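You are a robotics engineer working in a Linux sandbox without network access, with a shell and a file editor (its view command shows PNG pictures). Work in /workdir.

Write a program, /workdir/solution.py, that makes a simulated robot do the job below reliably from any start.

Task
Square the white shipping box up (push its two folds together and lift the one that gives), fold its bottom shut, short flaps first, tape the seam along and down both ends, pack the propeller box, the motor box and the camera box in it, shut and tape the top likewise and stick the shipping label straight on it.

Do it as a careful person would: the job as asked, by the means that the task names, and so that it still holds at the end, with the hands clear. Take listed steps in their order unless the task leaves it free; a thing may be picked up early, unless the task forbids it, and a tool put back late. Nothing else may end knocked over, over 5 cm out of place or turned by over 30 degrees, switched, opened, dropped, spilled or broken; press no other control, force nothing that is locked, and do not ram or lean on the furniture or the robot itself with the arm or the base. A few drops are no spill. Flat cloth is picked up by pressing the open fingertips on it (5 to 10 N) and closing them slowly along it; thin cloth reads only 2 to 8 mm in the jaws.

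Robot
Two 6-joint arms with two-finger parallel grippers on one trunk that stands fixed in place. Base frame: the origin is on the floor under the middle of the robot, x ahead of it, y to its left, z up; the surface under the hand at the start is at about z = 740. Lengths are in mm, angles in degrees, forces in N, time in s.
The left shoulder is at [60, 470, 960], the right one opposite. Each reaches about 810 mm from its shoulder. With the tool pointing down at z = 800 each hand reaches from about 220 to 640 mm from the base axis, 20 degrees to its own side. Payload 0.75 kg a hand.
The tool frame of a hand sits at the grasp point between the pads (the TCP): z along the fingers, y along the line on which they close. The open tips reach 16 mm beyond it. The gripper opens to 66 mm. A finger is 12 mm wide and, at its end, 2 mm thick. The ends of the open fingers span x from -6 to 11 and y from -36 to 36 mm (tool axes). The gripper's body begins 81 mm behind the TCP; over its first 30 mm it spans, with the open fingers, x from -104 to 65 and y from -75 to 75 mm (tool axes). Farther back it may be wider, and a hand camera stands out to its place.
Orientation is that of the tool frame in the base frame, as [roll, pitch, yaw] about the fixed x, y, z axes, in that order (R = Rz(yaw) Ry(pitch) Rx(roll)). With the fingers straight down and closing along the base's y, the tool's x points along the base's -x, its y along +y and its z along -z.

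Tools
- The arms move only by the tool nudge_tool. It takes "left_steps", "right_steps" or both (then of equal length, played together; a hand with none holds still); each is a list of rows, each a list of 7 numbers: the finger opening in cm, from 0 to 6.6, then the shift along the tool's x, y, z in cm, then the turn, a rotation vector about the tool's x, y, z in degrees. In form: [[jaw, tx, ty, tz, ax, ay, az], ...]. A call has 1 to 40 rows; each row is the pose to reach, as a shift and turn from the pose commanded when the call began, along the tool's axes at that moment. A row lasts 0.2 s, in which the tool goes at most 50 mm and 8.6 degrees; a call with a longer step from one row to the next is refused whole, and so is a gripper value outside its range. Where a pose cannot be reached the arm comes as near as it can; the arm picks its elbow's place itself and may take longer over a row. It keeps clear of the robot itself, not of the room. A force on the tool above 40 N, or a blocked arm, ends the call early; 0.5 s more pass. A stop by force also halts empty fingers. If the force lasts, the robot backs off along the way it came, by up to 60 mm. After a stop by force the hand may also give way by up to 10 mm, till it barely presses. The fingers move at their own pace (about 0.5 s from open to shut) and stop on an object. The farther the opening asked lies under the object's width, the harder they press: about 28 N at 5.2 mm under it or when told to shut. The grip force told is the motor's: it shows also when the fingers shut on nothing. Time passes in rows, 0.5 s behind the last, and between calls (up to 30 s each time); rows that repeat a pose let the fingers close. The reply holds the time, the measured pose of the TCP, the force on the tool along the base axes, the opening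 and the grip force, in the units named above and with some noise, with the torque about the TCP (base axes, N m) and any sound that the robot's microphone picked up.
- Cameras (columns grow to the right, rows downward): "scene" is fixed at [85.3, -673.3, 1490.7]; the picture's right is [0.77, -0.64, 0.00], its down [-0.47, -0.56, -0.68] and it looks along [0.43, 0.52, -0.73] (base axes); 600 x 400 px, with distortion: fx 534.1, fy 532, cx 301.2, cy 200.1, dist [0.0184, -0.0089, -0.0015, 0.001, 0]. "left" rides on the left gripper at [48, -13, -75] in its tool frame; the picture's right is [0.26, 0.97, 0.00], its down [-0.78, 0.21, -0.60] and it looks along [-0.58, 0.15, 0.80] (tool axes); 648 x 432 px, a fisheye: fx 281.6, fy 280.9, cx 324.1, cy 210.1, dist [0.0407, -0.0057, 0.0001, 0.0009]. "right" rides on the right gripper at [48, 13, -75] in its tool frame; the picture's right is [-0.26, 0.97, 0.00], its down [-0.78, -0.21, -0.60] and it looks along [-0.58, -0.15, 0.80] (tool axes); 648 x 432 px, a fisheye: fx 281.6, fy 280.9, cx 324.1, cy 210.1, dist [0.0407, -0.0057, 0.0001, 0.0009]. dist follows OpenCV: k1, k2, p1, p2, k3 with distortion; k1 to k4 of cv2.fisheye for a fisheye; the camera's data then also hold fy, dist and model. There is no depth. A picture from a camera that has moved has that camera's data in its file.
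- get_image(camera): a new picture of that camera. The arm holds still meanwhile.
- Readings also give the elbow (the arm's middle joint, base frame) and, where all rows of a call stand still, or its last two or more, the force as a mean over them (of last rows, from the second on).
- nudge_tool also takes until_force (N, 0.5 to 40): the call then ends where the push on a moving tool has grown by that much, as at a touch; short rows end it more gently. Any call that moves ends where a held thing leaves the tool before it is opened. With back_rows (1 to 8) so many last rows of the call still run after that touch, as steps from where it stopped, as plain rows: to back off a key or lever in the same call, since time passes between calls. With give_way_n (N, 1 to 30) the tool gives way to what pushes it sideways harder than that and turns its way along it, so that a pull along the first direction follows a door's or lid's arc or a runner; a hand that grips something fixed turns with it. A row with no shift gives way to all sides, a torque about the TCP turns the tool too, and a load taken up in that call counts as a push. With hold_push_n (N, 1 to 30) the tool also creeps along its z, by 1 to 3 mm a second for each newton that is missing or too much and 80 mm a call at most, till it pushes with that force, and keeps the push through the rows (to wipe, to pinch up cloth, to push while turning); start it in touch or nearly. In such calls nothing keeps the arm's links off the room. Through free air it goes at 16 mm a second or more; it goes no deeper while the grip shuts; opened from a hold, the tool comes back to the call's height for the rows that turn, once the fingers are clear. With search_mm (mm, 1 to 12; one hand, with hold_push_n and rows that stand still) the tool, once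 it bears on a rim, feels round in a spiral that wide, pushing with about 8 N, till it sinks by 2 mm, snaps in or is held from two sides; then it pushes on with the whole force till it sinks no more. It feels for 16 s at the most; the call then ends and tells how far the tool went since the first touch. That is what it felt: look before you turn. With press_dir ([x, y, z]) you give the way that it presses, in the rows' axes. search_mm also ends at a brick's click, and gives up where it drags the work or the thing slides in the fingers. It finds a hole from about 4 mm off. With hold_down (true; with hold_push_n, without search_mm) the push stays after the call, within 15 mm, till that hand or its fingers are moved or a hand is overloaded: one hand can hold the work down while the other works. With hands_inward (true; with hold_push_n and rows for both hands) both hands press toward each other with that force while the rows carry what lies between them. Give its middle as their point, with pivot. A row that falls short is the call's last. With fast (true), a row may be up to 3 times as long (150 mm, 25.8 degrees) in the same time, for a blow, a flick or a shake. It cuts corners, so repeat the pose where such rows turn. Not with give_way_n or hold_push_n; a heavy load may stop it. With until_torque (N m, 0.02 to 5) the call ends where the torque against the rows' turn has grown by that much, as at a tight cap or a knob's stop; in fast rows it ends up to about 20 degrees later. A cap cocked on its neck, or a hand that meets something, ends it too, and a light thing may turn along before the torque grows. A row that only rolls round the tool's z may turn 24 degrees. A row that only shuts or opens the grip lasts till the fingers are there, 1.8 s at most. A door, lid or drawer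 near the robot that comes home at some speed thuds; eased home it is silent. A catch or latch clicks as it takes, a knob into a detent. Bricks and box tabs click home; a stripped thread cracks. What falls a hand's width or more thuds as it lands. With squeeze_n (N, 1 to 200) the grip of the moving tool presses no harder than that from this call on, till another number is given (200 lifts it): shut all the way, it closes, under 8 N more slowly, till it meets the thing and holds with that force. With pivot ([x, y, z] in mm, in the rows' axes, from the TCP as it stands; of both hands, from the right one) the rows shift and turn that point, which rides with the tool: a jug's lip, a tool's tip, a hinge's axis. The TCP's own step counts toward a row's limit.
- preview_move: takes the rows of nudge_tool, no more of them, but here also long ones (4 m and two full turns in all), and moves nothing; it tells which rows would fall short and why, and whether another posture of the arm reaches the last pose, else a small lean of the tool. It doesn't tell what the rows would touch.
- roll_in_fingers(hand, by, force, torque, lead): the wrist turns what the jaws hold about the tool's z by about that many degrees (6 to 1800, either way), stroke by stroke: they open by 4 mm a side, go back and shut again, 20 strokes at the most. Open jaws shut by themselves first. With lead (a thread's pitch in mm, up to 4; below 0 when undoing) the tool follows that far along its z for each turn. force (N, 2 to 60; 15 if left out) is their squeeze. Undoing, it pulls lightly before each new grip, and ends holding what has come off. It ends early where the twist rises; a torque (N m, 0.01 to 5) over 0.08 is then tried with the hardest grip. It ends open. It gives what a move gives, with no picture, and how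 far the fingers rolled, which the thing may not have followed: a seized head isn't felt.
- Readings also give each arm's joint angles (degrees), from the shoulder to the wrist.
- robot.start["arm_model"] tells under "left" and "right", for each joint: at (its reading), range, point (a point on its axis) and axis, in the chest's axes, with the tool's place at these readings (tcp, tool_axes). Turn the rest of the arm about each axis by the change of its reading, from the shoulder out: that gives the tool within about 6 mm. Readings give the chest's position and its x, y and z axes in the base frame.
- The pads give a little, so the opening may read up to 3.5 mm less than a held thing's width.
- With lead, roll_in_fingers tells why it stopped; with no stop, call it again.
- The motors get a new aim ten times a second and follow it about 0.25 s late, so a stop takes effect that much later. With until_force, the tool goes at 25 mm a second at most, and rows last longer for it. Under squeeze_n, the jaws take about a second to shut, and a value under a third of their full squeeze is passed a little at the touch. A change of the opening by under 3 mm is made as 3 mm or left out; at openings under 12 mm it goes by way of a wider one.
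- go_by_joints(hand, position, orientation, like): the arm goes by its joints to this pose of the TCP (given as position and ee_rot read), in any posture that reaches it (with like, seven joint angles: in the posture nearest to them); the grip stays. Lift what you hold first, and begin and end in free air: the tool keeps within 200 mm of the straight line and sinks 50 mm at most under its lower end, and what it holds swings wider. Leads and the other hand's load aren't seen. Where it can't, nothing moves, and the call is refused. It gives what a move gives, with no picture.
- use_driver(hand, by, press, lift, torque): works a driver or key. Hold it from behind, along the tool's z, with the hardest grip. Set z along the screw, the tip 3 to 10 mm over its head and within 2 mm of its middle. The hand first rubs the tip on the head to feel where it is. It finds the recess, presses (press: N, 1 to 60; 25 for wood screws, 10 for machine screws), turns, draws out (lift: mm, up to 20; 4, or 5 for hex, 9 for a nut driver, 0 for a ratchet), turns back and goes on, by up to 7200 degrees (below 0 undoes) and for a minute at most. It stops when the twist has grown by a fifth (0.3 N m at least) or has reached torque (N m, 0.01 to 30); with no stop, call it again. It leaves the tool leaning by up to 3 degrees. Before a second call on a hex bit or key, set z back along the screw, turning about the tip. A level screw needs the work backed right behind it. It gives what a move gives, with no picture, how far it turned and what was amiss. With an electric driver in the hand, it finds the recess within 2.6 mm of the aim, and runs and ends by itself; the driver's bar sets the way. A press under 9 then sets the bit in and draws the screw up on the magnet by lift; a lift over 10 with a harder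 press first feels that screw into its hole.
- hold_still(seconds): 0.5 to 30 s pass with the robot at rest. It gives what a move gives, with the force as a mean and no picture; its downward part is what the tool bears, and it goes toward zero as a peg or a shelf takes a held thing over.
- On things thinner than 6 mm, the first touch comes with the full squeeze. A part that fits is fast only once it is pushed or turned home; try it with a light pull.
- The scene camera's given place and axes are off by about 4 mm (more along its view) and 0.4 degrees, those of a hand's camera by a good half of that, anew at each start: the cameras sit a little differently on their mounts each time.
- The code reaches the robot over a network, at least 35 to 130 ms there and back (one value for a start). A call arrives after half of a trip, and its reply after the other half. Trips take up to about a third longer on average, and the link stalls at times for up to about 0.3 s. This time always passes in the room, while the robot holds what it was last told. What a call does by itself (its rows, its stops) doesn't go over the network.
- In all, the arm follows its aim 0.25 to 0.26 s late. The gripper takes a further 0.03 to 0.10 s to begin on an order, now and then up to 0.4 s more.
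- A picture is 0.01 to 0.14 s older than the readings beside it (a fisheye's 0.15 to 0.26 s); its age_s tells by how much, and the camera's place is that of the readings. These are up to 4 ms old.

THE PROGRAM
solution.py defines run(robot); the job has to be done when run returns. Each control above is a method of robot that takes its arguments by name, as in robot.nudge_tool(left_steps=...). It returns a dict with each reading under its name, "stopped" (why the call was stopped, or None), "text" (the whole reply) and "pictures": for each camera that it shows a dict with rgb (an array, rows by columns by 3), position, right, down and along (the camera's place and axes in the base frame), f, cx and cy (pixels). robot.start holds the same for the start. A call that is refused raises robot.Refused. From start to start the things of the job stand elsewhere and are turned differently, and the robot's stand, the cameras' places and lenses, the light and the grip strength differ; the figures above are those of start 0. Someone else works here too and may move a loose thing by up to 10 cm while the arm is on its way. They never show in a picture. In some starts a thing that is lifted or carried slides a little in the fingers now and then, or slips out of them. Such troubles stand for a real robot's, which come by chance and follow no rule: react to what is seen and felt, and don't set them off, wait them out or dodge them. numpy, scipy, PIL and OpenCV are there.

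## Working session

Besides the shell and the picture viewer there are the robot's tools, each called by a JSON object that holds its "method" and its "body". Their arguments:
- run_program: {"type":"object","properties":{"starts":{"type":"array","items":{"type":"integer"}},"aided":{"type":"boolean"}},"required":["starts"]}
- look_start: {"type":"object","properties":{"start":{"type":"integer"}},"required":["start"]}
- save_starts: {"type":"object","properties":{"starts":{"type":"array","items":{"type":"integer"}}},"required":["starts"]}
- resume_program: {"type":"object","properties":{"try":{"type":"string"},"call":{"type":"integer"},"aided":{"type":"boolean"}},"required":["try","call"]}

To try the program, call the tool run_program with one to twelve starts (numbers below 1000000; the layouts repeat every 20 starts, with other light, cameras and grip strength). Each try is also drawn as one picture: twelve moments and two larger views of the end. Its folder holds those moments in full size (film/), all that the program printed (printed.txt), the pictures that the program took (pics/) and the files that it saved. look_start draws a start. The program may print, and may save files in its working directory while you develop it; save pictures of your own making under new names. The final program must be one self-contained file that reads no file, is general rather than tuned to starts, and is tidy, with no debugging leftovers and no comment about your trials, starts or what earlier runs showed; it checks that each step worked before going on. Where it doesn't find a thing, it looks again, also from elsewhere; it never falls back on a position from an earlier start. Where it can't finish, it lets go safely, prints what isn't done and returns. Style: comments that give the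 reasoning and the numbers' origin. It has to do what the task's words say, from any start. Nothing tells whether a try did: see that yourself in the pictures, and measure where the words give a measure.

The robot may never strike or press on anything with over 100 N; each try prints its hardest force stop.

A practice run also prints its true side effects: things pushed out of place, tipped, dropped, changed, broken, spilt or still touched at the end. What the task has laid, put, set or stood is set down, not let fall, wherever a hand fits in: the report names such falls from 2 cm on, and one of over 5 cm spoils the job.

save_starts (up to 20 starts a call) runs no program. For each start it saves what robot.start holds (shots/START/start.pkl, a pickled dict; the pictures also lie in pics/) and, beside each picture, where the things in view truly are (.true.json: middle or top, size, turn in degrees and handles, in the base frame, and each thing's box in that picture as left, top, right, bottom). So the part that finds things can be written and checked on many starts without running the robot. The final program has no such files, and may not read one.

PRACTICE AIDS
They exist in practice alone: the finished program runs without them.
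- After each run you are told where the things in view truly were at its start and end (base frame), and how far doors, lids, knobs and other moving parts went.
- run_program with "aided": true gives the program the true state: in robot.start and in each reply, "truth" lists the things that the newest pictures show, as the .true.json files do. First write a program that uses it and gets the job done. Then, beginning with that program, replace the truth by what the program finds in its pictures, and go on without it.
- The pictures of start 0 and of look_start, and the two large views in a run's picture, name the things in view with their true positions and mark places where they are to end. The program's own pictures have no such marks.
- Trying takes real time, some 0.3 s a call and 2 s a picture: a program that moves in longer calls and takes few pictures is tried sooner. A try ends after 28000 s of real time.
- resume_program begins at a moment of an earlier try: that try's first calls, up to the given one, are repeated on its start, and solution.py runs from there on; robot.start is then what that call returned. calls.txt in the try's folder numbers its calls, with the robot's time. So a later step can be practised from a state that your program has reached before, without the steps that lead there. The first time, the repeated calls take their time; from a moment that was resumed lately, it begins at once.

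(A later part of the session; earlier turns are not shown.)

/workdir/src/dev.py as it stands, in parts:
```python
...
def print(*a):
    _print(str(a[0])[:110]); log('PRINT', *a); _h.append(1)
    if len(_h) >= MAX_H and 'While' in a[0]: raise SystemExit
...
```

{"method": "run_program", "body": {"starts": [200,201,202,203,204,205,206,207,208,209], "aided": false}}

```text
start 200: the program ran to its end; ended at 1292 s after 766 calls; force stops 0; side effects: none; picture: runs/179_start200/film.png
truly, at the start (base frame, mm): propeller box middle [374.0, 52.0, 755.0], turned -94.0 degrees; white shipping box inside top [400.0, -158.0, 818.0], turned -98.0 degrees; motor box middle [264.0, 161.0, 760.0], turned 46.0 degrees; camera box middle [236.0, -9.0, 757.0], turned -100.0 degrees; shipping label middle [492.0, 113.0, 815.0], turned -78.0 degrees; white shipping box front bottom flap middle [357.0, -152.0, 742.0], turned to 0.0 degrees (shut 90.0, open 0.0); white shipping box left bottom flap middle [366.0, -117.0, 748.0], turned to 0.0 degrees (shut 90.0, open 0.0); white shipping box left wall middle [450.0, -130.0, 748.0], turned to 2.0 degrees (shut 90.0, open 0.0); white shipping box back bottom flap middle [334.0, -300.0, 751.0], turned to 0.0 degrees (shut 90.0, open 0.0); white shipping box back wall middle [422.0, -313.0, 751.0], turned to 178.0 degrees (shut 90.0, open 0.0); white shipping box left top flap middle [534.0, -143.0, 748.0], turned to 0.0 degrees (shut 90.0, open 0.0); white shipping box front top flap middle [532.0, -178.0, 742.0], turned to 0.0 degrees (shut 90.0, open 0.0); white shipping box back top flap middle [510.0, -326.0, 751.0], turned to 0.0 degrees (shut 90.0, open 0.0); leaflet middle [680.0, -192.0, 873.0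], turned -100.0 degrees; label feeder middle [518.0, 119.0, 777.0], turned -78.0 degrees; blue tape gun middle [428.0, -532.0, 769.0], turned 5.0 degrees
truly, at the end (base frame, mm): white shipping box middle [334.0, -162.0, 793.0], turned 138.0 degrees; shipping label middle [410.0, -81.0, 845.0], turned -131.0 degrees; nose camera middle [232.0, 480.0, 750.0], turned -90.0 degrees; green clip-in battery middle [330.0, 447.0, 754.0], turned -90.0 degrees; blue tape gun middle [429.0, -531.0, 769.0], turned 5.0 degrees; purple flight controller middle [230.0, 550.0, 745.0], turned -90.0 degrees; top plate middle [333.0, 540.0, 747.0], turned -90.0 degrees; red trainer propeller middle [481.0, 500.0, 750.0], turned 0.0 degrees; white shipping box front top flap middle [360.0, -134.0, 843.0], turned to 90.2 degrees (shut 90.0, open 0.0); speed controller deck middle [275.0, 660.0, 752.0], turned -90.0 degrees; white shipping box left top flap middle [439.0, -154.0, 839.0], turned to 89.9 degrees (shut 90.0, open 0.0)
truly, parts that move: white shipping box front bottom flap turns from 90 (shut) to 0 (open) degrees: 0 at the start, -1.5 to 90.4 on the way, 89.9 at the end; white shipping box left bottom flap turns from 90 (shut) to 0 (open) degrees: 0 at the start, -0.8 to 154.6 on the way, 89.7 at the end; white shipping box left wall turns from 90 (shut) to 0 (open) degrees: 2 at the start, 2 to 130.7 on the way, 88.7 at the end; white shipping box back bottom flap turns from 90 (shut) to 0 (open) degrees: 0 at the start, -1.5 to 90.4 on the way, 90 at the end; white shipping box back wall turns from 90 (shut) to 0 (open) degrees: 178 at the start, 49.3 to 178 on the way, 91.3 at the end; white shipping box left top flap turns from 90 (shut) to 0 (open) degrees: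 0 at the start, -0.5 to 150.1 on the way, 89.9 at the end; white shipping box front top flap turns from 90 (shut) to 0 (open) degrees: 0 at the start, -67.6 to 90.3 on the way, 90.2 at the end; white shipping box back top flap turns from 90 (shut) to 0 (open) degrees: 0 at the start, -64.4 to 90.3 on the way, 90.2 at the end
The box is packed, taped and labelled.

start 201: the program ran to its end; ended at 1439 s after 827 calls; force stops 0; side effects: none; picture: runs/179_start201/film.png
truly, at the start (base frame, mm): white shipping box middle [346.0, -149.0, 742.0], turned -60.0 degrees; propeller box middle [339.0, 127.0, 755.0], turned -83.0 degrees; white shipping box inside top [308.0, -171.0, 818.0], turned -60.0 degrees; motor box middle [257.0, 23.0, 760.0], turned 11.0 degrees; camera box middle [233.0, 169.0, 757.0], turned -110.0 degrees; shipping label middle [504.0, 105.0, 815.0], turned -96.0 degrees; white shipping box back wall middle [420.0, -280.0, 751.0], turned to 178.0 degrees (shut 90.0, open 0.0); white shipping box back top flap middle [498.0, -236.0, 751.0], turned to 0.0 degrees (shut 90.0, open 0.0); white shipping box left wall middle [329.0, -119.0, 748.0], turned to 2.0 degrees (shut 90.0, open 0.0); white shipping box front top flap middle [424.0, -106.0, 742.0], turned to 0.0 degrees (shut 90.0, open 0.0); white shipping box left top flap middle [403.0, -77.0, 748.0], turned to 0.0 degrees (shut 90.0, open 0.0); white shipping box back bottom flap middle [343.0, -324.0, 751.0], turned to 0.0 degrees (shut 90.0, open 0.0); white shipping box front bottom flap middle [269.0, -193.0, 742.0], turned to 0.0 degrees (shut 90.0, open 0.0); white shipping box left bottom flap middle [255.0, -161.0, 748.0], turned to 0.0 degrees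 (shut 90.0, open 0.0); label feeder middle [530.0, 102.0, 777.0], turned -96.0 degrees; blue tape gun middle [388.0, -489.0, 769.0], turned 13.0 degrees
truly, at the end (base frame, mm): white shipping box middle [329.0, -153.0, 793.0], turned 127.0 degrees; shipping label middle [411.0, -84.0, 845.0], turned -142.0 degrees; green clip-in battery middle [330.0, 447.0, 754.0], turned -90.0 degrees; nose camera middle [231.0, 480.0, 750.0], turned -90.0 degrees; blue tape gun middle [388.0, -488.0, 769.0], turned 14.0 degrees; purple flight controller middle [230.0, 550.0, 745.0], turned -90.0 degrees; top plate middle [333.0, 540.0, 747.0], turned -90.0 degrees; red trainer propeller middle [481.0, 500.0, 750.0], turned 0.0 degrees; white shipping box left top flap middle [432.0, -164.0, 838.0], turned to 92.6 degrees (shut 90.0, open 0.0); white shipping box front top flap middle [360.0, -130.0, 843.0], turned to 90.2 degrees (shut 90.0, open 0.0); speed controller deck middle [275.0, 660.0, 752.0], turned -90.0 degrees; white shipping box left wall middle [456.0, -193.0, 793.0], turned to 87.4 degrees (shut 90.0, open 0.0)
truly, parts that move: white shipping box back wall turns from 90 (shut) to 0 (open) degrees: 178 at the start, 48.2 to 178 on the way, 92.6 at the end; white shipping box back top flap turns from 90 (shut) to 0 (open) degrees: 0 at the start, -65.1 to 90.4 on the way, 90.1 at the end; white shipping box left wall turns from 90 (shut) to 0 (open) degrees: 2 at the start, 2 to 131.8 on the way, 87.4 at the end; white shipping box front top flap turns from 90 (shut) to 0 (open) degrees: 0 at the start, -69 to 90.4 on the way, 90.2 at the end; white shipping box left top flap turns from 90 (shut) to 0 (open) degrees: 0 at the start, -0.8 to 154.4 on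 the way, 92.6 at the end; white shipping box back bottom flap turns from 90 (shut) to 0 (open) degrees: 0 at the start, -1.5 to 90.5 on the way, 90 at the end; white shipping box front bottom flap turns from 90 (shut) to 0 (open) degrees: 0 at the start, -1.5 to 90.4 on the way, 89.9 at the end; white shipping box left bottom flap turns from 90 (shut) to 0 (open) degrees: 0 at the start, -1.7 to 154.4 on the way, 89.7 at the end
The box is packed, taped and labelled.

start 202: the program ran to its end; ended at 1468 s after 816 calls; force stops 0; side effects: none; picture: runs/179_start202/film.png
truly, at the start (base frame, mm): white shipping box middle [327.0, -126.0, 742.0], turned -94.0 degrees; propeller box middle [381.0, 81.0, 755.0], turned -83.0 degrees; white shipping box inside top [283.0, -123.0, 818.0], turned -94.0 degrees; motor box middle [258.0, 96.0, 760.0], turned -87.0 degrees; camera box middle [317.0, 213.0, 757.0], turned -154.0 degrees; shipping label middle [489.0, 138.0, 815.0], turned -85.0 degrees; white shipping box left wall middle [330.0, -91.0, 748.0], turned to 2.0 degrees (shut 90.0, open 0.0); label feeder middle [515.0, 140.0, 777.0], turned -85.0 degrees; white shipping box left top flap middle [415.0, -97.0, 748.0], turned to 0.0 degrees (shut 90.0, open 0.0); white shipping box left bottom flap middle [245.0, -85.0, 748.0], turned to 0.0 degrees (shut 90.0, open 0.0); white shipping box front top flap middle [416.0, -133.0, 742.0], turned to 0.0 degrees (shut 90.0, open 0.0); white shipping box front bottom flap middle [239.0, -120.0, 742.0], turned to 0.0 degrees (shut 90.0, open 0.0); white shipping box back wall middle [317.0, -276.0, 751.0], turned to 178.0 degrees (shut 90.0, open 0.0); white shipping box back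 top flap middle [406.0, -282.0, 751.0], turned to 0.0 degrees (shut 90.0, open 0.0); white shipping box back bottom flap middle [228.0, -270.0, 751.0], turned to 0.0 degrees (shut 90.0, open 0.0); leaflet middle [611.0, -175.0, 873.0], turned -95.0 degrees
truly, at the end (base frame, mm): white shipping box middle [285.0, -181.0, 793.0], turned 130.0 degrees; shipping label middle [366.0, -109.0, 845.0], turned -139.0 degrees; blue tape gun middle [354.0, -555.0, 769.0], turned 16.0 degrees; green clip-in battery middle [330.0, 497.0, 754.0], turned -90.0 degrees; nose camera middle [232.0, 530.0, 750.0], turned -90.0 degrees; white shipping box left top flap middle [388.0, -186.0, 839.0], turned to 90.2 degrees (shut 90.0, open 0.0); purple flight controller middle [230.0, 600.0, 745.0], turned -90.0 degrees; top plate middle [333.0, 590.0, 747.0], turned -90.0 degrees; white shipping box front top flap middle [314.0, -156.0, 843.0], turned to 90.2 degrees (shut 90.0, open 0.0); white shipping box left wall middle [414.0, -214.0, 792.0], turned to 87.4 degrees (shut 90.0, open 0.0); red trainer propeller middle [481.0, 550.0, 750.0], turned 0.0 degrees; white shipping box back top flap middle [369.0, -101.0, 843.0], turned to 90.2 degrees (shut 90.0, open 0.0)
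truly, parts that move: white shipping box left wall turns from 90 (shut) to 0 (open) degrees: 2 at the start, 2 to 130.2 on the way, 87.4 at the end; white shipping box left top flap turns from 90 (shut) to 0 (open) degrees: 0 at the start, -0.7 to 153.9 on the way, 90.2 at the end; white shipping box left bottom flap turns from 90 (shut) to 0 (open) degrees: 0 at the start, -0.5 to 155.3 on the way, 89.7 at the end; white shipping box front top flap turns from 90 (shut) to 0 (open) degrees: 0 at the start, -68.6 to 90.3 on the way, 90.2 at the end; white shipping box front bottom flap turns from 90 (shut) to 0 (open) degrees: 0 at the start, 0 to 90.3 on the way, 89.9 at the end; white shipping box back wall turns from 90 (shut) to 0 (open) degrees: 178 at the start, 49.8 to 178 on the way, 92.6 at the end; white shipping box back top flap turns from 90 (shut) to 0 (open) degrees: 0 at the start, -66.6 to 90.4 on the way, 90.2 at the end; white shipping box back bottom flap turns from 90 (shut) to 0 (open) degrees: 0 at the start, -1 to 90.4 on the way, 90 at the end
The box is packed, taped and labelled.

start 203: the program ran to its end; ended at 1578 s after 868 calls; force stops 0; side effects: none; picture: runs/179_start203/film.png
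truly, at the start (base frame, mm): white shipping box middle [305.0, -140.0, 742.0], turned -87.0 degrees; propeller box middle [365.0, 80.0, 755.0], turned -74.0 degrees; white shipping box inside top [261.0, -143.0, 818.0], turned -87.0 degrees; motor box middle [236.0, 114.0, 760.0], turned 98.0 degrees; camera box middle [264.0, 275.0, 757.0], turned 118.0 degrees; shipping label middle [487.0, 36.0, 815.0], turned -115.0 degrees; label feeder middle [511.0, 25.0, 777.0], turned -115.0 degrees; white shipping box left wall middle [303.0, -105.0, 748.0], turned to 2.0 degrees (shut 90.0, open 0.0); white shipping box left top flap middle [388.0, -100.0, 748.0], turned to 0.0 degrees (shut 90.0, open 0.0); white shipping box front top flap middle [394.0, -135.0, 742.0], turned to 0.0 degrees (shut 90.0, open 0.0); white shipping box left bottom flap middle [218.0, -110.0, 748.0], turned to 0.0 degrees (shut 90.0, open 0.0); white shipping box front bottom flap middle [216.0, -146.0, 742.0], turned to 0.0 degrees (shut 90.0, open 0.0); white shipping box back wall middle [314.0, -290.0, 751.0], turned to 178.0 degrees (shut 90.0, open 0.0); white shipping box back top flap middle [403.0, -285.0, 751.0], turned to 0.0 degrees (shut 90.0, open 0.0); white shipping box back bottom flap middle [225.0, -295.0, 751.0], turned to 0.0 degrees (shut 90.0, open 0.0); green clip-in battery middle [330.0, 497.0, 754.0], turned -90.0 degrees
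truly, at the end (base frame, mm): white shipping box middle [327.0, -168.0, 793.0], turned 137.0 degrees; shipping label middle [401.0, -87.0, 845.0], turned -132.0 degrees; green clip-in battery middle [330.0, 497.0, 754.0], turned -90.0 degrees; nose camera middle [231.0, 530.0, 750.0], turned -90.0 degrees; blue tape gun middle [442.0, -498.0, 769.0], turned 2.0 degrees; top plate middle [333.0, 590.0, 747.0], turned -90.0 degrees; white shipping box front top flap middle [353.0, -140.0, 843.0], turned to 90.2 degrees (shut 90.0, open 0.0); red trainer propeller middle [481.0, 550.0, 750.0], turned 0.0 degrees; white shipping box left top flap middle [431.0, -161.0, 839.0], turned to 89.9 degrees (shut 90.0, open 0.0); white shipping box left wall middle [460.0, -187.0, 792.0], turned to 88.4 degrees (shut 90.0, open 0.0)
truly, parts that move: white shipping box left wall turns from 90 (shut) to 0 (open) degrees: 2 at the start, 2 to 130.2 on the way, 88.4 at the end; white shipping box left top flap turns from 90 (shut) to 0 (open) degrees: 0 at the start, -0.4 to 144.3 on the way, 89.9 at the end; white shipping box front top flap turns from 90 (shut) to 0 (open) degrees: 0 at the start, -69.5 to 90.4 on the way, 90.2 at the end; white shipping box left bottom flap turns from 90 (shut) to 0 (open) degrees: 0 at the start, 0 to 153.3 on the way, 89.7 at the end; white shipping box front bottom flap turns from 90 (shut) to 0 (open) degrees: 0 at the start, -1.5 to 90.5 on the way, 90 at the end; white shipping box back wall turns from 90 (shut) to 0 (open) degrees: 178 at the start, 49.9 to 178 on the way, 91.6 at the end; white shipping box back top flap turns from 90 (shut) to 0 (open) degrees: 0 at the start, -63.3 to 90.4 on the way, 90.2 at the end; white shipping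 box back bottom flap turns from 90 (shut) to 0 (open) degrees: 0 at the start, -2.7 to 90.5 on the way, 90 at the end
While trying to open the flat box: the camera box seems to have been moved.
While trying to open the flat box: the camera box has left the fingers.
While trying to stick the label on: the label seems to have been moved.
The box is packed, taped and labelled.

start 204: the program ran to its end; ended at 1382 s after 823 calls; force stops 0; side effects: none; picture: runs/179_start204/film.png
truly, at the start (base frame, mm): white shipping box middle [436.0, -221.0, 742.0], turned -79.0 degrees; propeller box middle [444.0, -9.0, 755.0], turned -91.0 degrees; white shipping box inside top [392.0, -229.0, 818.0], turned -79.0 degrees; motor box middle [323.0, -36.0, 760.0], turned -28.0 degrees; camera box middle [382.0, 144.0, 757.0], turned -2.0 degrees; shipping label middle [527.0, 33.0, 815.0], turned -80.0 degrees; white shipping box left bottom flap middle [346.0, -202.0, 748.0], turned to 0.0 degrees (shut 90.0, open 0.0); white shipping box front bottom flap middle [349.0, -237.0, 742.0], turned to 0.0 degrees (shut 90.0, open 0.0); white shipping box left wall middle [429.0, -186.0, 748.0], turned to 2.0 degrees (shut 90.0, open 0.0); white shipping box back bottom flap middle [376.0, -385.0, 751.0], turned to 0.0 degrees (shut 90.0, open 0.0); white shipping box back wall middle [464.0, -368.0, 751.0], turned to 178.0 degrees (shut 90.0, open 0.0); white shipping box left top flap middle [513.0, -171.0, 748.0], turned to 0.0 degrees (shut 90.0, open 0.0); white shipping box right bottom flap middle [387.0, -418.0, 744.0], turned to -0.0 degrees (shut 90.0, open 0.0); white shipping box front top flap middle [523.0, -204.0, 742.0], turned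 to 0.0 degrees (shut 90.0, open 0.0); white shipping box right wall middle [470.0, -403.0, 744.0], turned to 2.0 degrees (shut 90.0, open 0.0); white shipping box back top flap middle [551.0, -352.0, 751.0], turned to 0.0 degrees (shut 90.0, open 0.0)
truly, at the end (base frame, mm): white shipping box middle [366.0, -197.0, 793.0], turned 144.0 degrees; shipping label middle [428.0, -106.0, 845.0], turned -126.0 degrees; nose camera middle [332.0, 480.0, 750.0], turned -90.0 degrees; green clip-in battery middle [430.0, 447.0, 754.0], turned -90.0 degrees; purple flight controller middle [330.0, 550.0, 745.0], turned -90.0 degrees; white shipping box front top flap middle [388.0, -166.0, 843.0], turned to 90.2 degrees (shut 90.0, open 0.0); top plate middle [433.0, 540.0, 747.0], turned -90.0 degrees; white shipping box left top flap middle [467.0, -178.0, 839.0], turned to 90.6 degrees (shut 90.0, open 0.0); speed controller deck middle [375.0, 660.0, 752.0], turned -90.0 degrees
truly, parts that move: white shipping box left bottom flap turns from 90 (shut) to 0 (open) degrees: 0 at the start, -0.8 to 157.2 on the way, 89.7 at the end; white shipping box front bottom flap turns from 90 (shut) to 0 (open) degrees: 0 at the start, -1.5 to 90.4 on the way, 90 at the end; white shipping box left wall turns from 90 (shut) to 0 (open) degrees: 2 at the start, 2 to 132.3 on the way, 87.4 at the end; white shipping box back bottom flap turns from 90 (shut) to 0 (open) degrees: 0 at the start, -1.6 to 90.4 on the way, 90 at the end; white shipping box back wall turns from 90 (shut) to 0 (open) degrees: 178 at the start, 47.7 to 178 on the way, 92.6 at the end; white shipping box left top flap turns from 90 (shut) to 0 (open) degrees: 0 at the start, -0.7 to 153.7 on the way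, 90.6 at the end; white shipping box right bottom flap turns from 90 (shut) to 0 (open) degrees: -0 at the start, -1.3 to 157.4 on the way, 89.7 at the end; white shipping box front top flap turns from 90 (shut) to 0 (open) degrees: 0 at the start, -66.4 to 90.4 on the way, 90.2 at the end
The box is packed, taped and labelled.

start 205: the program ran to its end; ended at 1381 s after 775 calls; force stops 0; side effects: none; picture: runs/179_start205/film.png
truly, at the start (base frame, mm): white shipping box middle [354.0, -49.0, 742.0], turned -104.0 degrees; propeller box middle [299.0, 381.0, 755.0], turned 26.0 degrees; white shipping box inside top [311.0, -38.0, 818.0], turned -104.0 degrees; motor box middle [392.0, 268.0, 760.0], turned -111.0 degrees; camera box middle [293.0, 171.0, 757.0], turned -177.0 degrees; shipping label middle [509.0, 235.0, 815.0], turned -55.0 degrees; white shipping box left wall middle [363.0, -15.0, 748.0], turned to 2.0 degrees (shut 90.0, open 0.0); white shipping box left bottom flap middle [280.0, 6.0, 748.0], turned to 0.0 degrees (shut 90.0, open 0.0); label feeder middle [530.0, 250.0, 777.0], turned -55.0 degrees; white shipping box front bottom flap middle [268.0, -27.0, 742.0], turned to 0.0 degrees (shut 90.0, open 0.0); white shipping box left top flap middle [445.0, -36.0, 748.0], turned to 0.0 degrees (shut 90.0, open 0.0); white shipping box front top flap middle [440.0, -71.0, 742.0], turned to 0.0 degrees (shut 90.0, open 0.0); white shipping box back wall middle [317.0, -194.0, 751.0], turned to 178.0 degrees (shut 90.0, open 0.0); white shipping box back bottom flap middle [231.0, -172.0, 751.0], turned to 0.0 degrees (shut 90.0, open 0.0); white shipping box back top flap middle [403.0, -216.0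, 751.0], turned to 0.0 degrees (shut 90.0, open 0.0); white shipping box right wall middle [308.0, -229.0, 744.0], turned to 2.0 degrees (shut 90.0, open 0.0)
truly, at the end (base frame, mm): white shipping box middle [334.0, -165.0, 792.0], turned 137.0 degrees; shipping label middle [409.0, -85.0, 845.0], turned -134.0 degrees; blue tape gun middle [385.0, -426.0, 769.0], turned -7.0 degrees; green clip-in battery middle [330.0, 597.0, 754.0], turned -90.0 degrees; nose camera middle [232.0, 630.0, 750.0], turned -90.0 degrees; white shipping box front top flap middle [360.0, -137.0, 843.0], turned to 90.2 degrees (shut 90.0, open 0.0); white shipping box left top flap middle [437.0, -158.0, 839.0], turned to 90.1 degrees (shut 90.0, open 0.0); label feeder middle [531.0, 250.0, 777.0], turned -55.0 degrees
truly, parts that move: white shipping box left wall turns from 90 (shut) to 0 (open) degrees: 2 at the start, 2 to 131.7 on the way, 87.5 at the end; white shipping box left bottom flap turns from 90 (shut) to 0 (open) degrees: 0 at the start, -0.9 to 153 on the way, 89.7 at the end; white shipping box front bottom flap turns from 90 (shut) to 0 (open) degrees: 0 at the start, -0.1 to 90.5 on the way, 90 at the end; white shipping box left top flap turns from 90 (shut) to 0 (open) degrees: 0 at the start, -1 to 153.2 on the way, 90.1 at the end; white shipping box front top flap turns from 90 (shut) to 0 (open) degrees: 0 at the start, -65.5 to 90.3 on the way, 90.2 at the end; white shipping box back wall turns from 90 (shut) to 0 (open) degrees: 178 at the start, 48.3 to 178 on the way, 92.5 at the end; white shipping box back bottom flap turns from 90 (shut) to 0 (open) degrees: 0 at the start, -2.1 to 90.4 on the way, 90 at the end; white shipping box back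 top flap turns from 90 (shut) to 0 (open) degrees: 0 at the start, -63.8 to 90.3 on the way, 90.2 at the end
While trying to pack the propeller box: the propeller box seems to have been moved.
While trying to stick the label on: the label seems to have been moved.
The box is packed, taped and labelled.

start 206: the program ran to its end; ended at 1355 s after 789 calls; force stops 1, the hardest at 40 N; side effects: none; picture: runs/179_start206/film.png
truly, at the start (base frame, mm): white shipping box middle [333.0, -180.0, 742.0], turned -90.0 degrees; propeller box middle [343.0, 55.0, 755.0], turned -88.0 degrees; white shipping box inside top [288.0, -180.0, 818.0], turned -90.0 degrees; motor box middle [505.0, -34.0, 760.0], turned -49.0 degrees; camera box middle [242.0, 68.0, 757.0], turned -156.0 degrees; shipping label middle [465.0, 85.0, 815.0], turned -90.0 degrees; white shipping box back top flap middle [422.0, -330.0, 751.0], turned to 0.0 degrees (shut 90.0, open 0.0); white shipping box back wall middle [333.0, -330.0, 751.0], turned to 178.0 degrees (shut 90.0, open 0.0); label feeder middle [491.0, 85.0, 777.0], turned -90.0 degrees; white shipping box front top flap middle [422.0, -180.0, 742.0], turned to 0.0 degrees (shut 90.0, open 0.0); white shipping box back bottom flap middle [244.0, -330.0, 751.0], turned to 0.0 degrees (shut 90.0, open 0.0); white shipping box left top flap middle [418.0, -145.0, 748.0], turned to 0.0 degrees (shut 90.0, open 0.0); white shipping box left wall middle [333.0, -145.0, 748.0], turned to 2.0 degrees (shut 90.0, open 0.0); white shipping box left bottom flap middle [248.0, -145.0, 748.0], turned to 0.0 degrees (shut 90.0, open 0.0); white shipping box front bottom flap middle [244.0, -180.0, 742.0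], turned to 0.0 degrees (shut 90.0, open 0.0); blue tape gun middle [369.0, -566.0, 769.0], turned 10.0 degrees
truly, at the end (base frame, mm): white shipping box middle [341.0, -165.0, 793.0], turned 139.0 degrees; shipping label middle [411.0, -80.0, 845.0], turned -130.0 degrees; green clip-in battery middle [330.0, 447.0, 754.0], turned -90.0 degrees; nose camera middle [232.0, 480.0, 750.0], turned -90.0 degrees; blue tape gun middle [365.0, -563.0, 769.0], turned 11.0 degrees; purple flight controller middle [230.0, 550.0, 745.0], turned -90.0 degrees; top plate middle [333.0, 540.0, 747.0], turned -90.0 degrees; red trainer propeller middle [481.0, 500.0, 750.0], turned 0.0 degrees; white shipping box front top flap middle [366.0, -136.0, 843.0], turned to 90.2 degrees (shut 90.0, open 0.0); speed controller deck middle [275.0, 660.0, 752.0], turned -90.0 degrees; white shipping box left top flap middle [443.0, -154.0, 839.0], turned to 91.0 degrees (shut 90.0, open 0.0)
truly, parts that move: white shipping box back top flap turns from 90 (shut) to 0 (open) degrees: 0 at the start, -66.3 to 90.3 on the way, 90.2 at the end; white shipping box back wall turns from 90 (shut) to 0 (open) degrees: 178 at the start, 48.9 to 178 on the way, 92.5 at the end; white shipping box front top flap turns from 90 (shut) to 0 (open) degrees: 0 at the start, -67.1 to 90.4 on the way, 90.2 at the end; white shipping box back bottom flap turns from 90 (shut) to 0 (open) degrees: 0 at the start, -1.5 to 90.4 on the way, 90 at the end; white shipping box left top flap turns from 90 (shut) to 0 (open) degrees: 0 at the start, -0.3 to 155.2 on the way, 91 at the end; white shipping box left wall turns from 90 (shut) to 0 (open) degrees: 2 at the start, 2 to 131.1 on the way, 87.5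 at the end; white shipping box left bottom flap turns from 90 (shut) to 0 (open) degrees: 0 at the start, -1.3 to 153.8 on the way, 89.7 at the end; white shipping box front bottom flap turns from 90 (shut) to 0 (open) degrees: 0 at the start, -1.5 to 90.3 on the way, 90 at the end
The box is packed, taped and labelled.

start 207: the program ran to its end; ended at 1445 s after 852 calls; force stops 0; side effects: none; picture: runs/179_start207/film.png
truly, at the start (base frame, mm): white shipping box middle [454.0, -161.0, 742.0], turned -95.0 degrees; propeller box middle [427.0, 211.0, 755.0], turned 77.0 degrees; white shipping box inside top [410.0, -158.0, 818.0], turned -95.0 degrees; motor box middle [344.0, 76.0, 760.0], turned 71.0 degrees; camera box middle [475.0, 31.0, 757.0], turned 91.0 degrees; shipping label middle [573.0, 65.0, 815.0], turned -77.0 degrees; white shipping box left bottom flap middle [372.0, -120.0, 748.0], turned to 0.0 degrees (shut 90.0, open 0.0); white shipping box front bottom flap middle [366.0, -154.0, 742.0], turned to 0.0 degrees (shut 90.0, open 0.0); white shipping box back bottom flap middle [354.0, -304.0, 751.0], turned to 0.0 degrees (shut 90.0, open 0.0); white shipping box left wall middle [457.0, -126.0, 748.0], turned to 2.0 degrees (shut 90.0, open 0.0); white shipping box back wall middle [442.0, -311.0, 751.0], turned to 178.0 degrees (shut 90.0, open 0.0); label feeder middle [599.0, 70.0, 777.0], turned -77.0 degrees; white shipping box left top flap middle [542.0, -133.0, 748.0], turned to 0.0 degrees (shut 90.0, open 0.0); white shipping box front top flap middle [543.0, -169.0, 742.0], turned to 0.0 degrees (shut 90.0, open 0.0); white shipping box back top flap middle [531.0, -318.0, 751.0],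 turned to 0.0 degrees (shut 90.0, open 0.0); green clip-in battery middle [430.0, 447.0, 754.0], turned -90.0 degrees
truly, at the end (base frame, mm): white shipping box middle [339.0, -164.0, 792.0], turned 139.0 degrees; shipping label middle [409.0, -79.0, 845.0], turned -130.0 degrees; nose camera middle [332.0, 480.0, 750.0], turned -90.0 degrees; purple flight controller middle [330.0, 550.0, 745.0], turned -90.0 degrees; green clip-in battery middle [430.0, 447.0, 754.0], turned -90.0 degrees; top plate middle [433.0, 540.0, 747.0], turned -90.0 degrees; white shipping box front top flap middle [364.0, -135.0, 843.0], turned to 90.2 degrees (shut 90.0, open 0.0); white shipping box left top flap middle [441.0, -153.0, 839.0], turned to 90.5 degrees (shut 90.0, open 0.0); speed controller deck middle [375.0, 660.0, 752.0], turned -90.0 degrees
truly, parts that move: white shipping box left bottom flap turns from 90 (shut) to 0 (open) degrees: 0 at the start, -0.5 to 153.5 on the way, 89.7 at the end; white shipping box front bottom flap turns from 90 (shut) to 0 (open) degrees: 0 at the start, -1.4 to 90.5 on the way, 90 at the end; white shipping box back bottom flap turns from 90 (shut) to 0 (open) degrees: 0 at the start, -1.5 to 90.5 on the way, 90 at the end; white shipping box left wall turns from 90 (shut) to 0 (open) degrees: 2 at the start, 2 to 130.3 on the way, 87.5 at the end; white shipping box back wall turns from 90 (shut) to 0 (open) degrees: 178 at the start, 49.7 to 178 on the way, 92.5 at the end; white shipping box left top flap turns from 90 (shut) to 0 (open) degrees: 0 at the start, -0.1 to 152.7 on the way, 90.5 at the end; white shipping box front top flap turns from 90 (shut) to 0 (open) degrees: 0 at the start, -66.8 to 90.4 on the way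, 90.2 at the end; white shipping box back top flap turns from 90 (shut) to 0 (open) degrees: 0 at the start, -66.2 to 90.3 on the way, 90.2 at the end
While trying to pack the propeller box: the propeller box seems to have been moved.
The box is packed, taped and labelled.

start 208: the program ran to its end; ended at 1253 s after 775 calls; force stops 1, the hardest at 41 N; side effects: none; picture: runs/179_start208/film.png
truly, at the start (base frame, mm): white shipping box middle [495.0, -126.0, 742.0], turned -122.0 degrees; propeller box middle [348.0, 80.0, 755.0], turned 86.0 degrees; white shipping box inside top [457.0, -102.0, 818.0], turned -122.0 degrees; motor box middle [265.0, -60.0, 760.0], turned -88.0 degrees; camera box middle [428.0, 229.0, 757.0], turned 127.0 degrees; shipping label middle [558.0, 184.0, 815.0], turned -55.0 degrees; white shipping box back bottom flap middle [340.0, -205.0, 751.0], turned to 0.0 degrees (shut 90.0, open 0.0); white shipping box back wall middle [415.0, -253.0, 751.0], turned to 178.0 degrees (shut 90.0, open 0.0); white shipping box right bottom flap middle [324.0, -237.0, 744.0], turned to -0.0 degrees (shut 90.0, open 0.0); label feeder middle [580.0, 199.0, 777.0], turned -55.0 degrees; white shipping box front bottom flap middle [420.0, -79.0, 742.0], turned to 0.0 degrees (shut 90.0, open 0.0); white shipping box back top flap middle [490.0, -300.0, 751.0], turned to 0.0 degrees (shut 90.0, open 0.0); white shipping box left bottom flap middle [442.0, -51.0, 748.0], turned to 0.0 degrees (shut 90.0, open 0.0); white shipping box left wall middle [514.0, -97.0, 748.0], turned to 2.0 degrees (shut 90.0, open 0.0); white shipping box front top flap middle [570.0, -174.0, 742.0], turned to 0.0 degrees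 (shut 90.0, open 0.0); white shipping box left top flap middle [585.0, -142.0, 748.0], turned to 0.0 degrees (shut 90.0, open 0.0)
truly, at the end (base frame, mm): white shipping box middle [334.0, -166.0, 793.0], turned 138.0 degrees; shipping label middle [407.0, -88.0, 845.0], turned -132.0 degrees; blue tape gun middle [420.0, -508.0, 769.0], turned 22.0 degrees; nose camera middle [282.0, 580.0, 750.0], turned -90.0 degrees; green clip-in battery middle [380.0, 547.0, 754.0], turned -90.0 degrees; white shipping box front top flap middle [360.0, -138.0, 843.0], turned to 90.2 degrees (shut 90.0, open 0.0); white shipping box left top flap middle [437.0, -158.0, 838.0], turned to 91.1 degrees (shut 90.0, open 0.0); top plate middle [383.0, 640.0, 747.0], turned -90.0 degrees
truly, parts that move: white shipping box back bottom flap turns from 90 (shut) to 0 (open) degrees: 0 at the start, -1.5 to 90.4 on the way, 90 at the end; white shipping box back wall turns from 90 (shut) to 0 (open) degrees: 178 at the start, 50.8 to 178 on the way, 92.6 at the end; white shipping box right bottom flap turns from 90 (shut) to 0 (open) degrees: -0 at the start, -0 to 155.8 on the way, 89.8 at the end; white shipping box front bottom flap turns from 90 (shut) to 0 (open) degrees: 0 at the start, -1.5 to 90.4 on the way, 89.9 at the end; white shipping box back top flap turns from 90 (shut) to 0 (open) degrees: 0 at the start, -62 to 90.3 on the way, 90.2 at the end; white shipping box left bottom flap turns from 90 (shut) to 0 (open) degrees: 0 at the start, -1 to 155 on the way, 89.7 at the end; white shipping box left wall turns from 90 (shut) to 0 (open) degrees: 2 at the start, 2 to 129.2 on the way, 87.4 at the end; white shipping box front top flap turns from 90 (shut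) to 0 (open) degrees: 0 at the start, -66.1 to 90.4 on the way, 90.2 at the end
The box is packed, taped and labelled.

start 209: the program ran to its end; ended at 1313 s after 791 calls; force stops 0; side effects: none; picture: runs/179_start209/film.png
truly, at the start (base frame, mm): white shipping box middle [366.0, -142.0, 742.0], turned -84.0 degrees; propeller box middle [367.0, 82.0, 755.0], turned 20.0 degrees; white shipping box inside top [321.0, -147.0, 818.0], turned -84.0 degrees; motor box middle [561.0, 10.0, 760.0], turned -155.0 degrees; camera box middle [345.0, 231.0, 757.0], turned 178.0 degrees; shipping label middle [559.0, 162.0, 815.0], turned -102.0 degrees; white shipping box back wall middle [382.0, -291.0, 751.0], turned to 178.0 degrees (shut 90.0, open 0.0); white shipping box back bottom flap middle [293.0, -301.0, 751.0], turned to 0.0 degrees (shut 90.0, open 0.0); white shipping box left wall middle [362.0, -107.0, 748.0], turned to 2.0 degrees (shut 90.0, open 0.0); white shipping box front bottom flap middle [277.0, -152.0, 742.0], turned to 0.0 degrees (shut 90.0, open 0.0); white shipping box right wall middle [385.0, -326.0, 744.0], turned to 2.0 degrees (shut 90.0, open 0.0); white shipping box left bottom flap middle [278.0, -116.0, 748.0], turned to 0.0 degrees (shut 90.0, open 0.0); white shipping box back top flap middle [470.0, -282.0, 751.0], turned to 0.0 degrees (shut 90.0, open 0.0); white shipping box front top flap middle [454.0, -133.0, 742.0], turned to 0.0 degrees (shut 90.0, open 0.0); white shipping box right bottom flap middle [301.0, -335.0, 744.0], turned to -0.0 degrees (shut 90.0, open 0.0); white shipping box left top flap middle [446.0, -98.0, 748.0], turned to 0.0 degrees (shut 90.0, open 0.0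)
truly, at the end (base frame, mm): white shipping box middle [337.0, -169.0, 793.0], turned 139.0 degrees; shipping label middle [408.0, -84.0, 845.0], turned -130.0 degrees; nose camera middle [282.0, 530.0, 750.0], turned -90.0 degrees; green clip-in battery middle [380.0, 497.0, 754.0], turned -90.0 degrees; blue tape gun middle [432.0, -508.0, 769.0], turned 12.0 degrees; purple flight controller middle [280.0, 600.0, 745.0], turned -90.0 degrees; top plate middle [383.0, 590.0, 747.0], turned -90.0 degrees; white shipping box front top flap middle [361.0, -140.0, 843.0], turned to 90.2 degrees (shut 90.0, open 0.0); white shipping box left top flap middle [439.0, -158.0, 839.0], turned to 90.5 degrees (shut 90.0, open 0.0)
truly, parts that move: white shipping box back wall turns from 90 (shut) to 0 (open) degrees: 178 at the start, 50.8 to 178 on the way, 92.5 at the end; white shipping box back bottom flap turns from 90 (shut) to 0 (open) degrees: 0 at the start, -1.6 to 90.4 on the way, 90 at the end; white shipping box left wall turns from 90 (shut) to 0 (open) degrees: 2 at the start, 2 to 129.2 on the way, 87.5 at the end; white shipping box front bottom flap turns from 90 (shut) to 0 (open) degrees: 0 at the start, -1.5 to 90.3 on the way, 90 at the end; white shipping box right wall turns from 90 (shut) to 0 (open) degrees: 2 at the start, 2 to 129.2 on the way, 87.5 at the end; white shipping box left bottom flap turns from 90 (shut) to 0 (open) degrees: 0 at the start, -1.2 to 152.7 on the way, 89.7 at the end; white shipping box back top flap turns from 90 (shut) to 0 (open) degrees: 0 at the start, -64.3 to 90.3 on the way, 90.2 at the end; white shipping box front top flap turns from 90 (shut) to 0 (open) degrees: 0 at the start, -65.2 to 90.4 on the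 way, 90.2 at the end
The box is packed, taped and labelled.
```

```bash
cd /workdir && cp solution.py solution_179.py && ls runs/179_start200 runs/179_start200/film && python3 -c "
from PIL import Image
import glob
for f in sorted(glob.glob('runs/179_start200/film/*'))+['runs/179_start200/film.png']:
    try: print(f, Image.open(f).size)
    except Exception as e: print(f,e)
"; ls runs/179_start200/pics | wc -l; cat tools/mont.py
```

```text
runs/179_start200:
calls.txt
film
film.png
pics
printed.txt
solution.py

runs/179_start200/film:
00_0s.png
01_85s.png
02_213s.png
03_349s.png
04_531s.png
05_650s.png
06_789s.png
07_920s.png
08_978s.png
09_1125s.png
10_1189s.png
11_1292s.png
runs/179_start200/film/00_0s.png (640, 400)
runs/179_start200/film/01_85s.png (640, 400)
runs/179_start200/film/02_213s.png (640, 400)
runs/179_start200/film/03_349s.png (640, 400)
runs/179_start200/film/04_531s.png (640, 400)
runs/179_start200/film/05_650s.png (640, 400)
runs/179_start200/film/06_789s.png (640, 400)
runs/179_start200/film/07_920s.png (640, 400)
runs/179_start200/film/08_978s.png (640, 400)
runs/179_start200/film/09_1125s.png (640, 400)
runs/179_start200/film/10_1189s.png (640, 400)
runs/179_start200/film/11_1292s.png (640, 400)
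runs/179_start200/film.png (1280, 1000)
418
import sys
from PIL import Image, ImageDraw
# usage: mont.py out cols scale file[:x0,y0,x1,y1][@r] ...
out,cols,sc=sys.argv[1],int(sys.argv[2]),float(sys.argv[3])
ims=[]
for a in sys.argv[4:]:
    rot=a.endswith('@r');a=a[:-2] if rot else a
    f,_,c=a.partition(':');im=Image.open(f).convert('RGB')
    if c: im=im.crop(tuple(map(int,c.split(','))))
    if rot: im=im.rotate(180)
    im=im.resize((int(im.width*sc),int(im.height*sc)),Image.LANCZOS)
    ImageDraw.Draw(im).text((3,3),f.split('/')[-1],fill=(255,255,0));ims.append(im)
w=max(i.width for i in ims);h=max(i.height for i in ims)
W=Image.new('RGB',(w*cols,h*((len(ims)+cols-1)//cols)))
for k,i in enumerate(ims): W.paste(i,((k%cols)*w,(k//cols)*h))
W.save(out)
```

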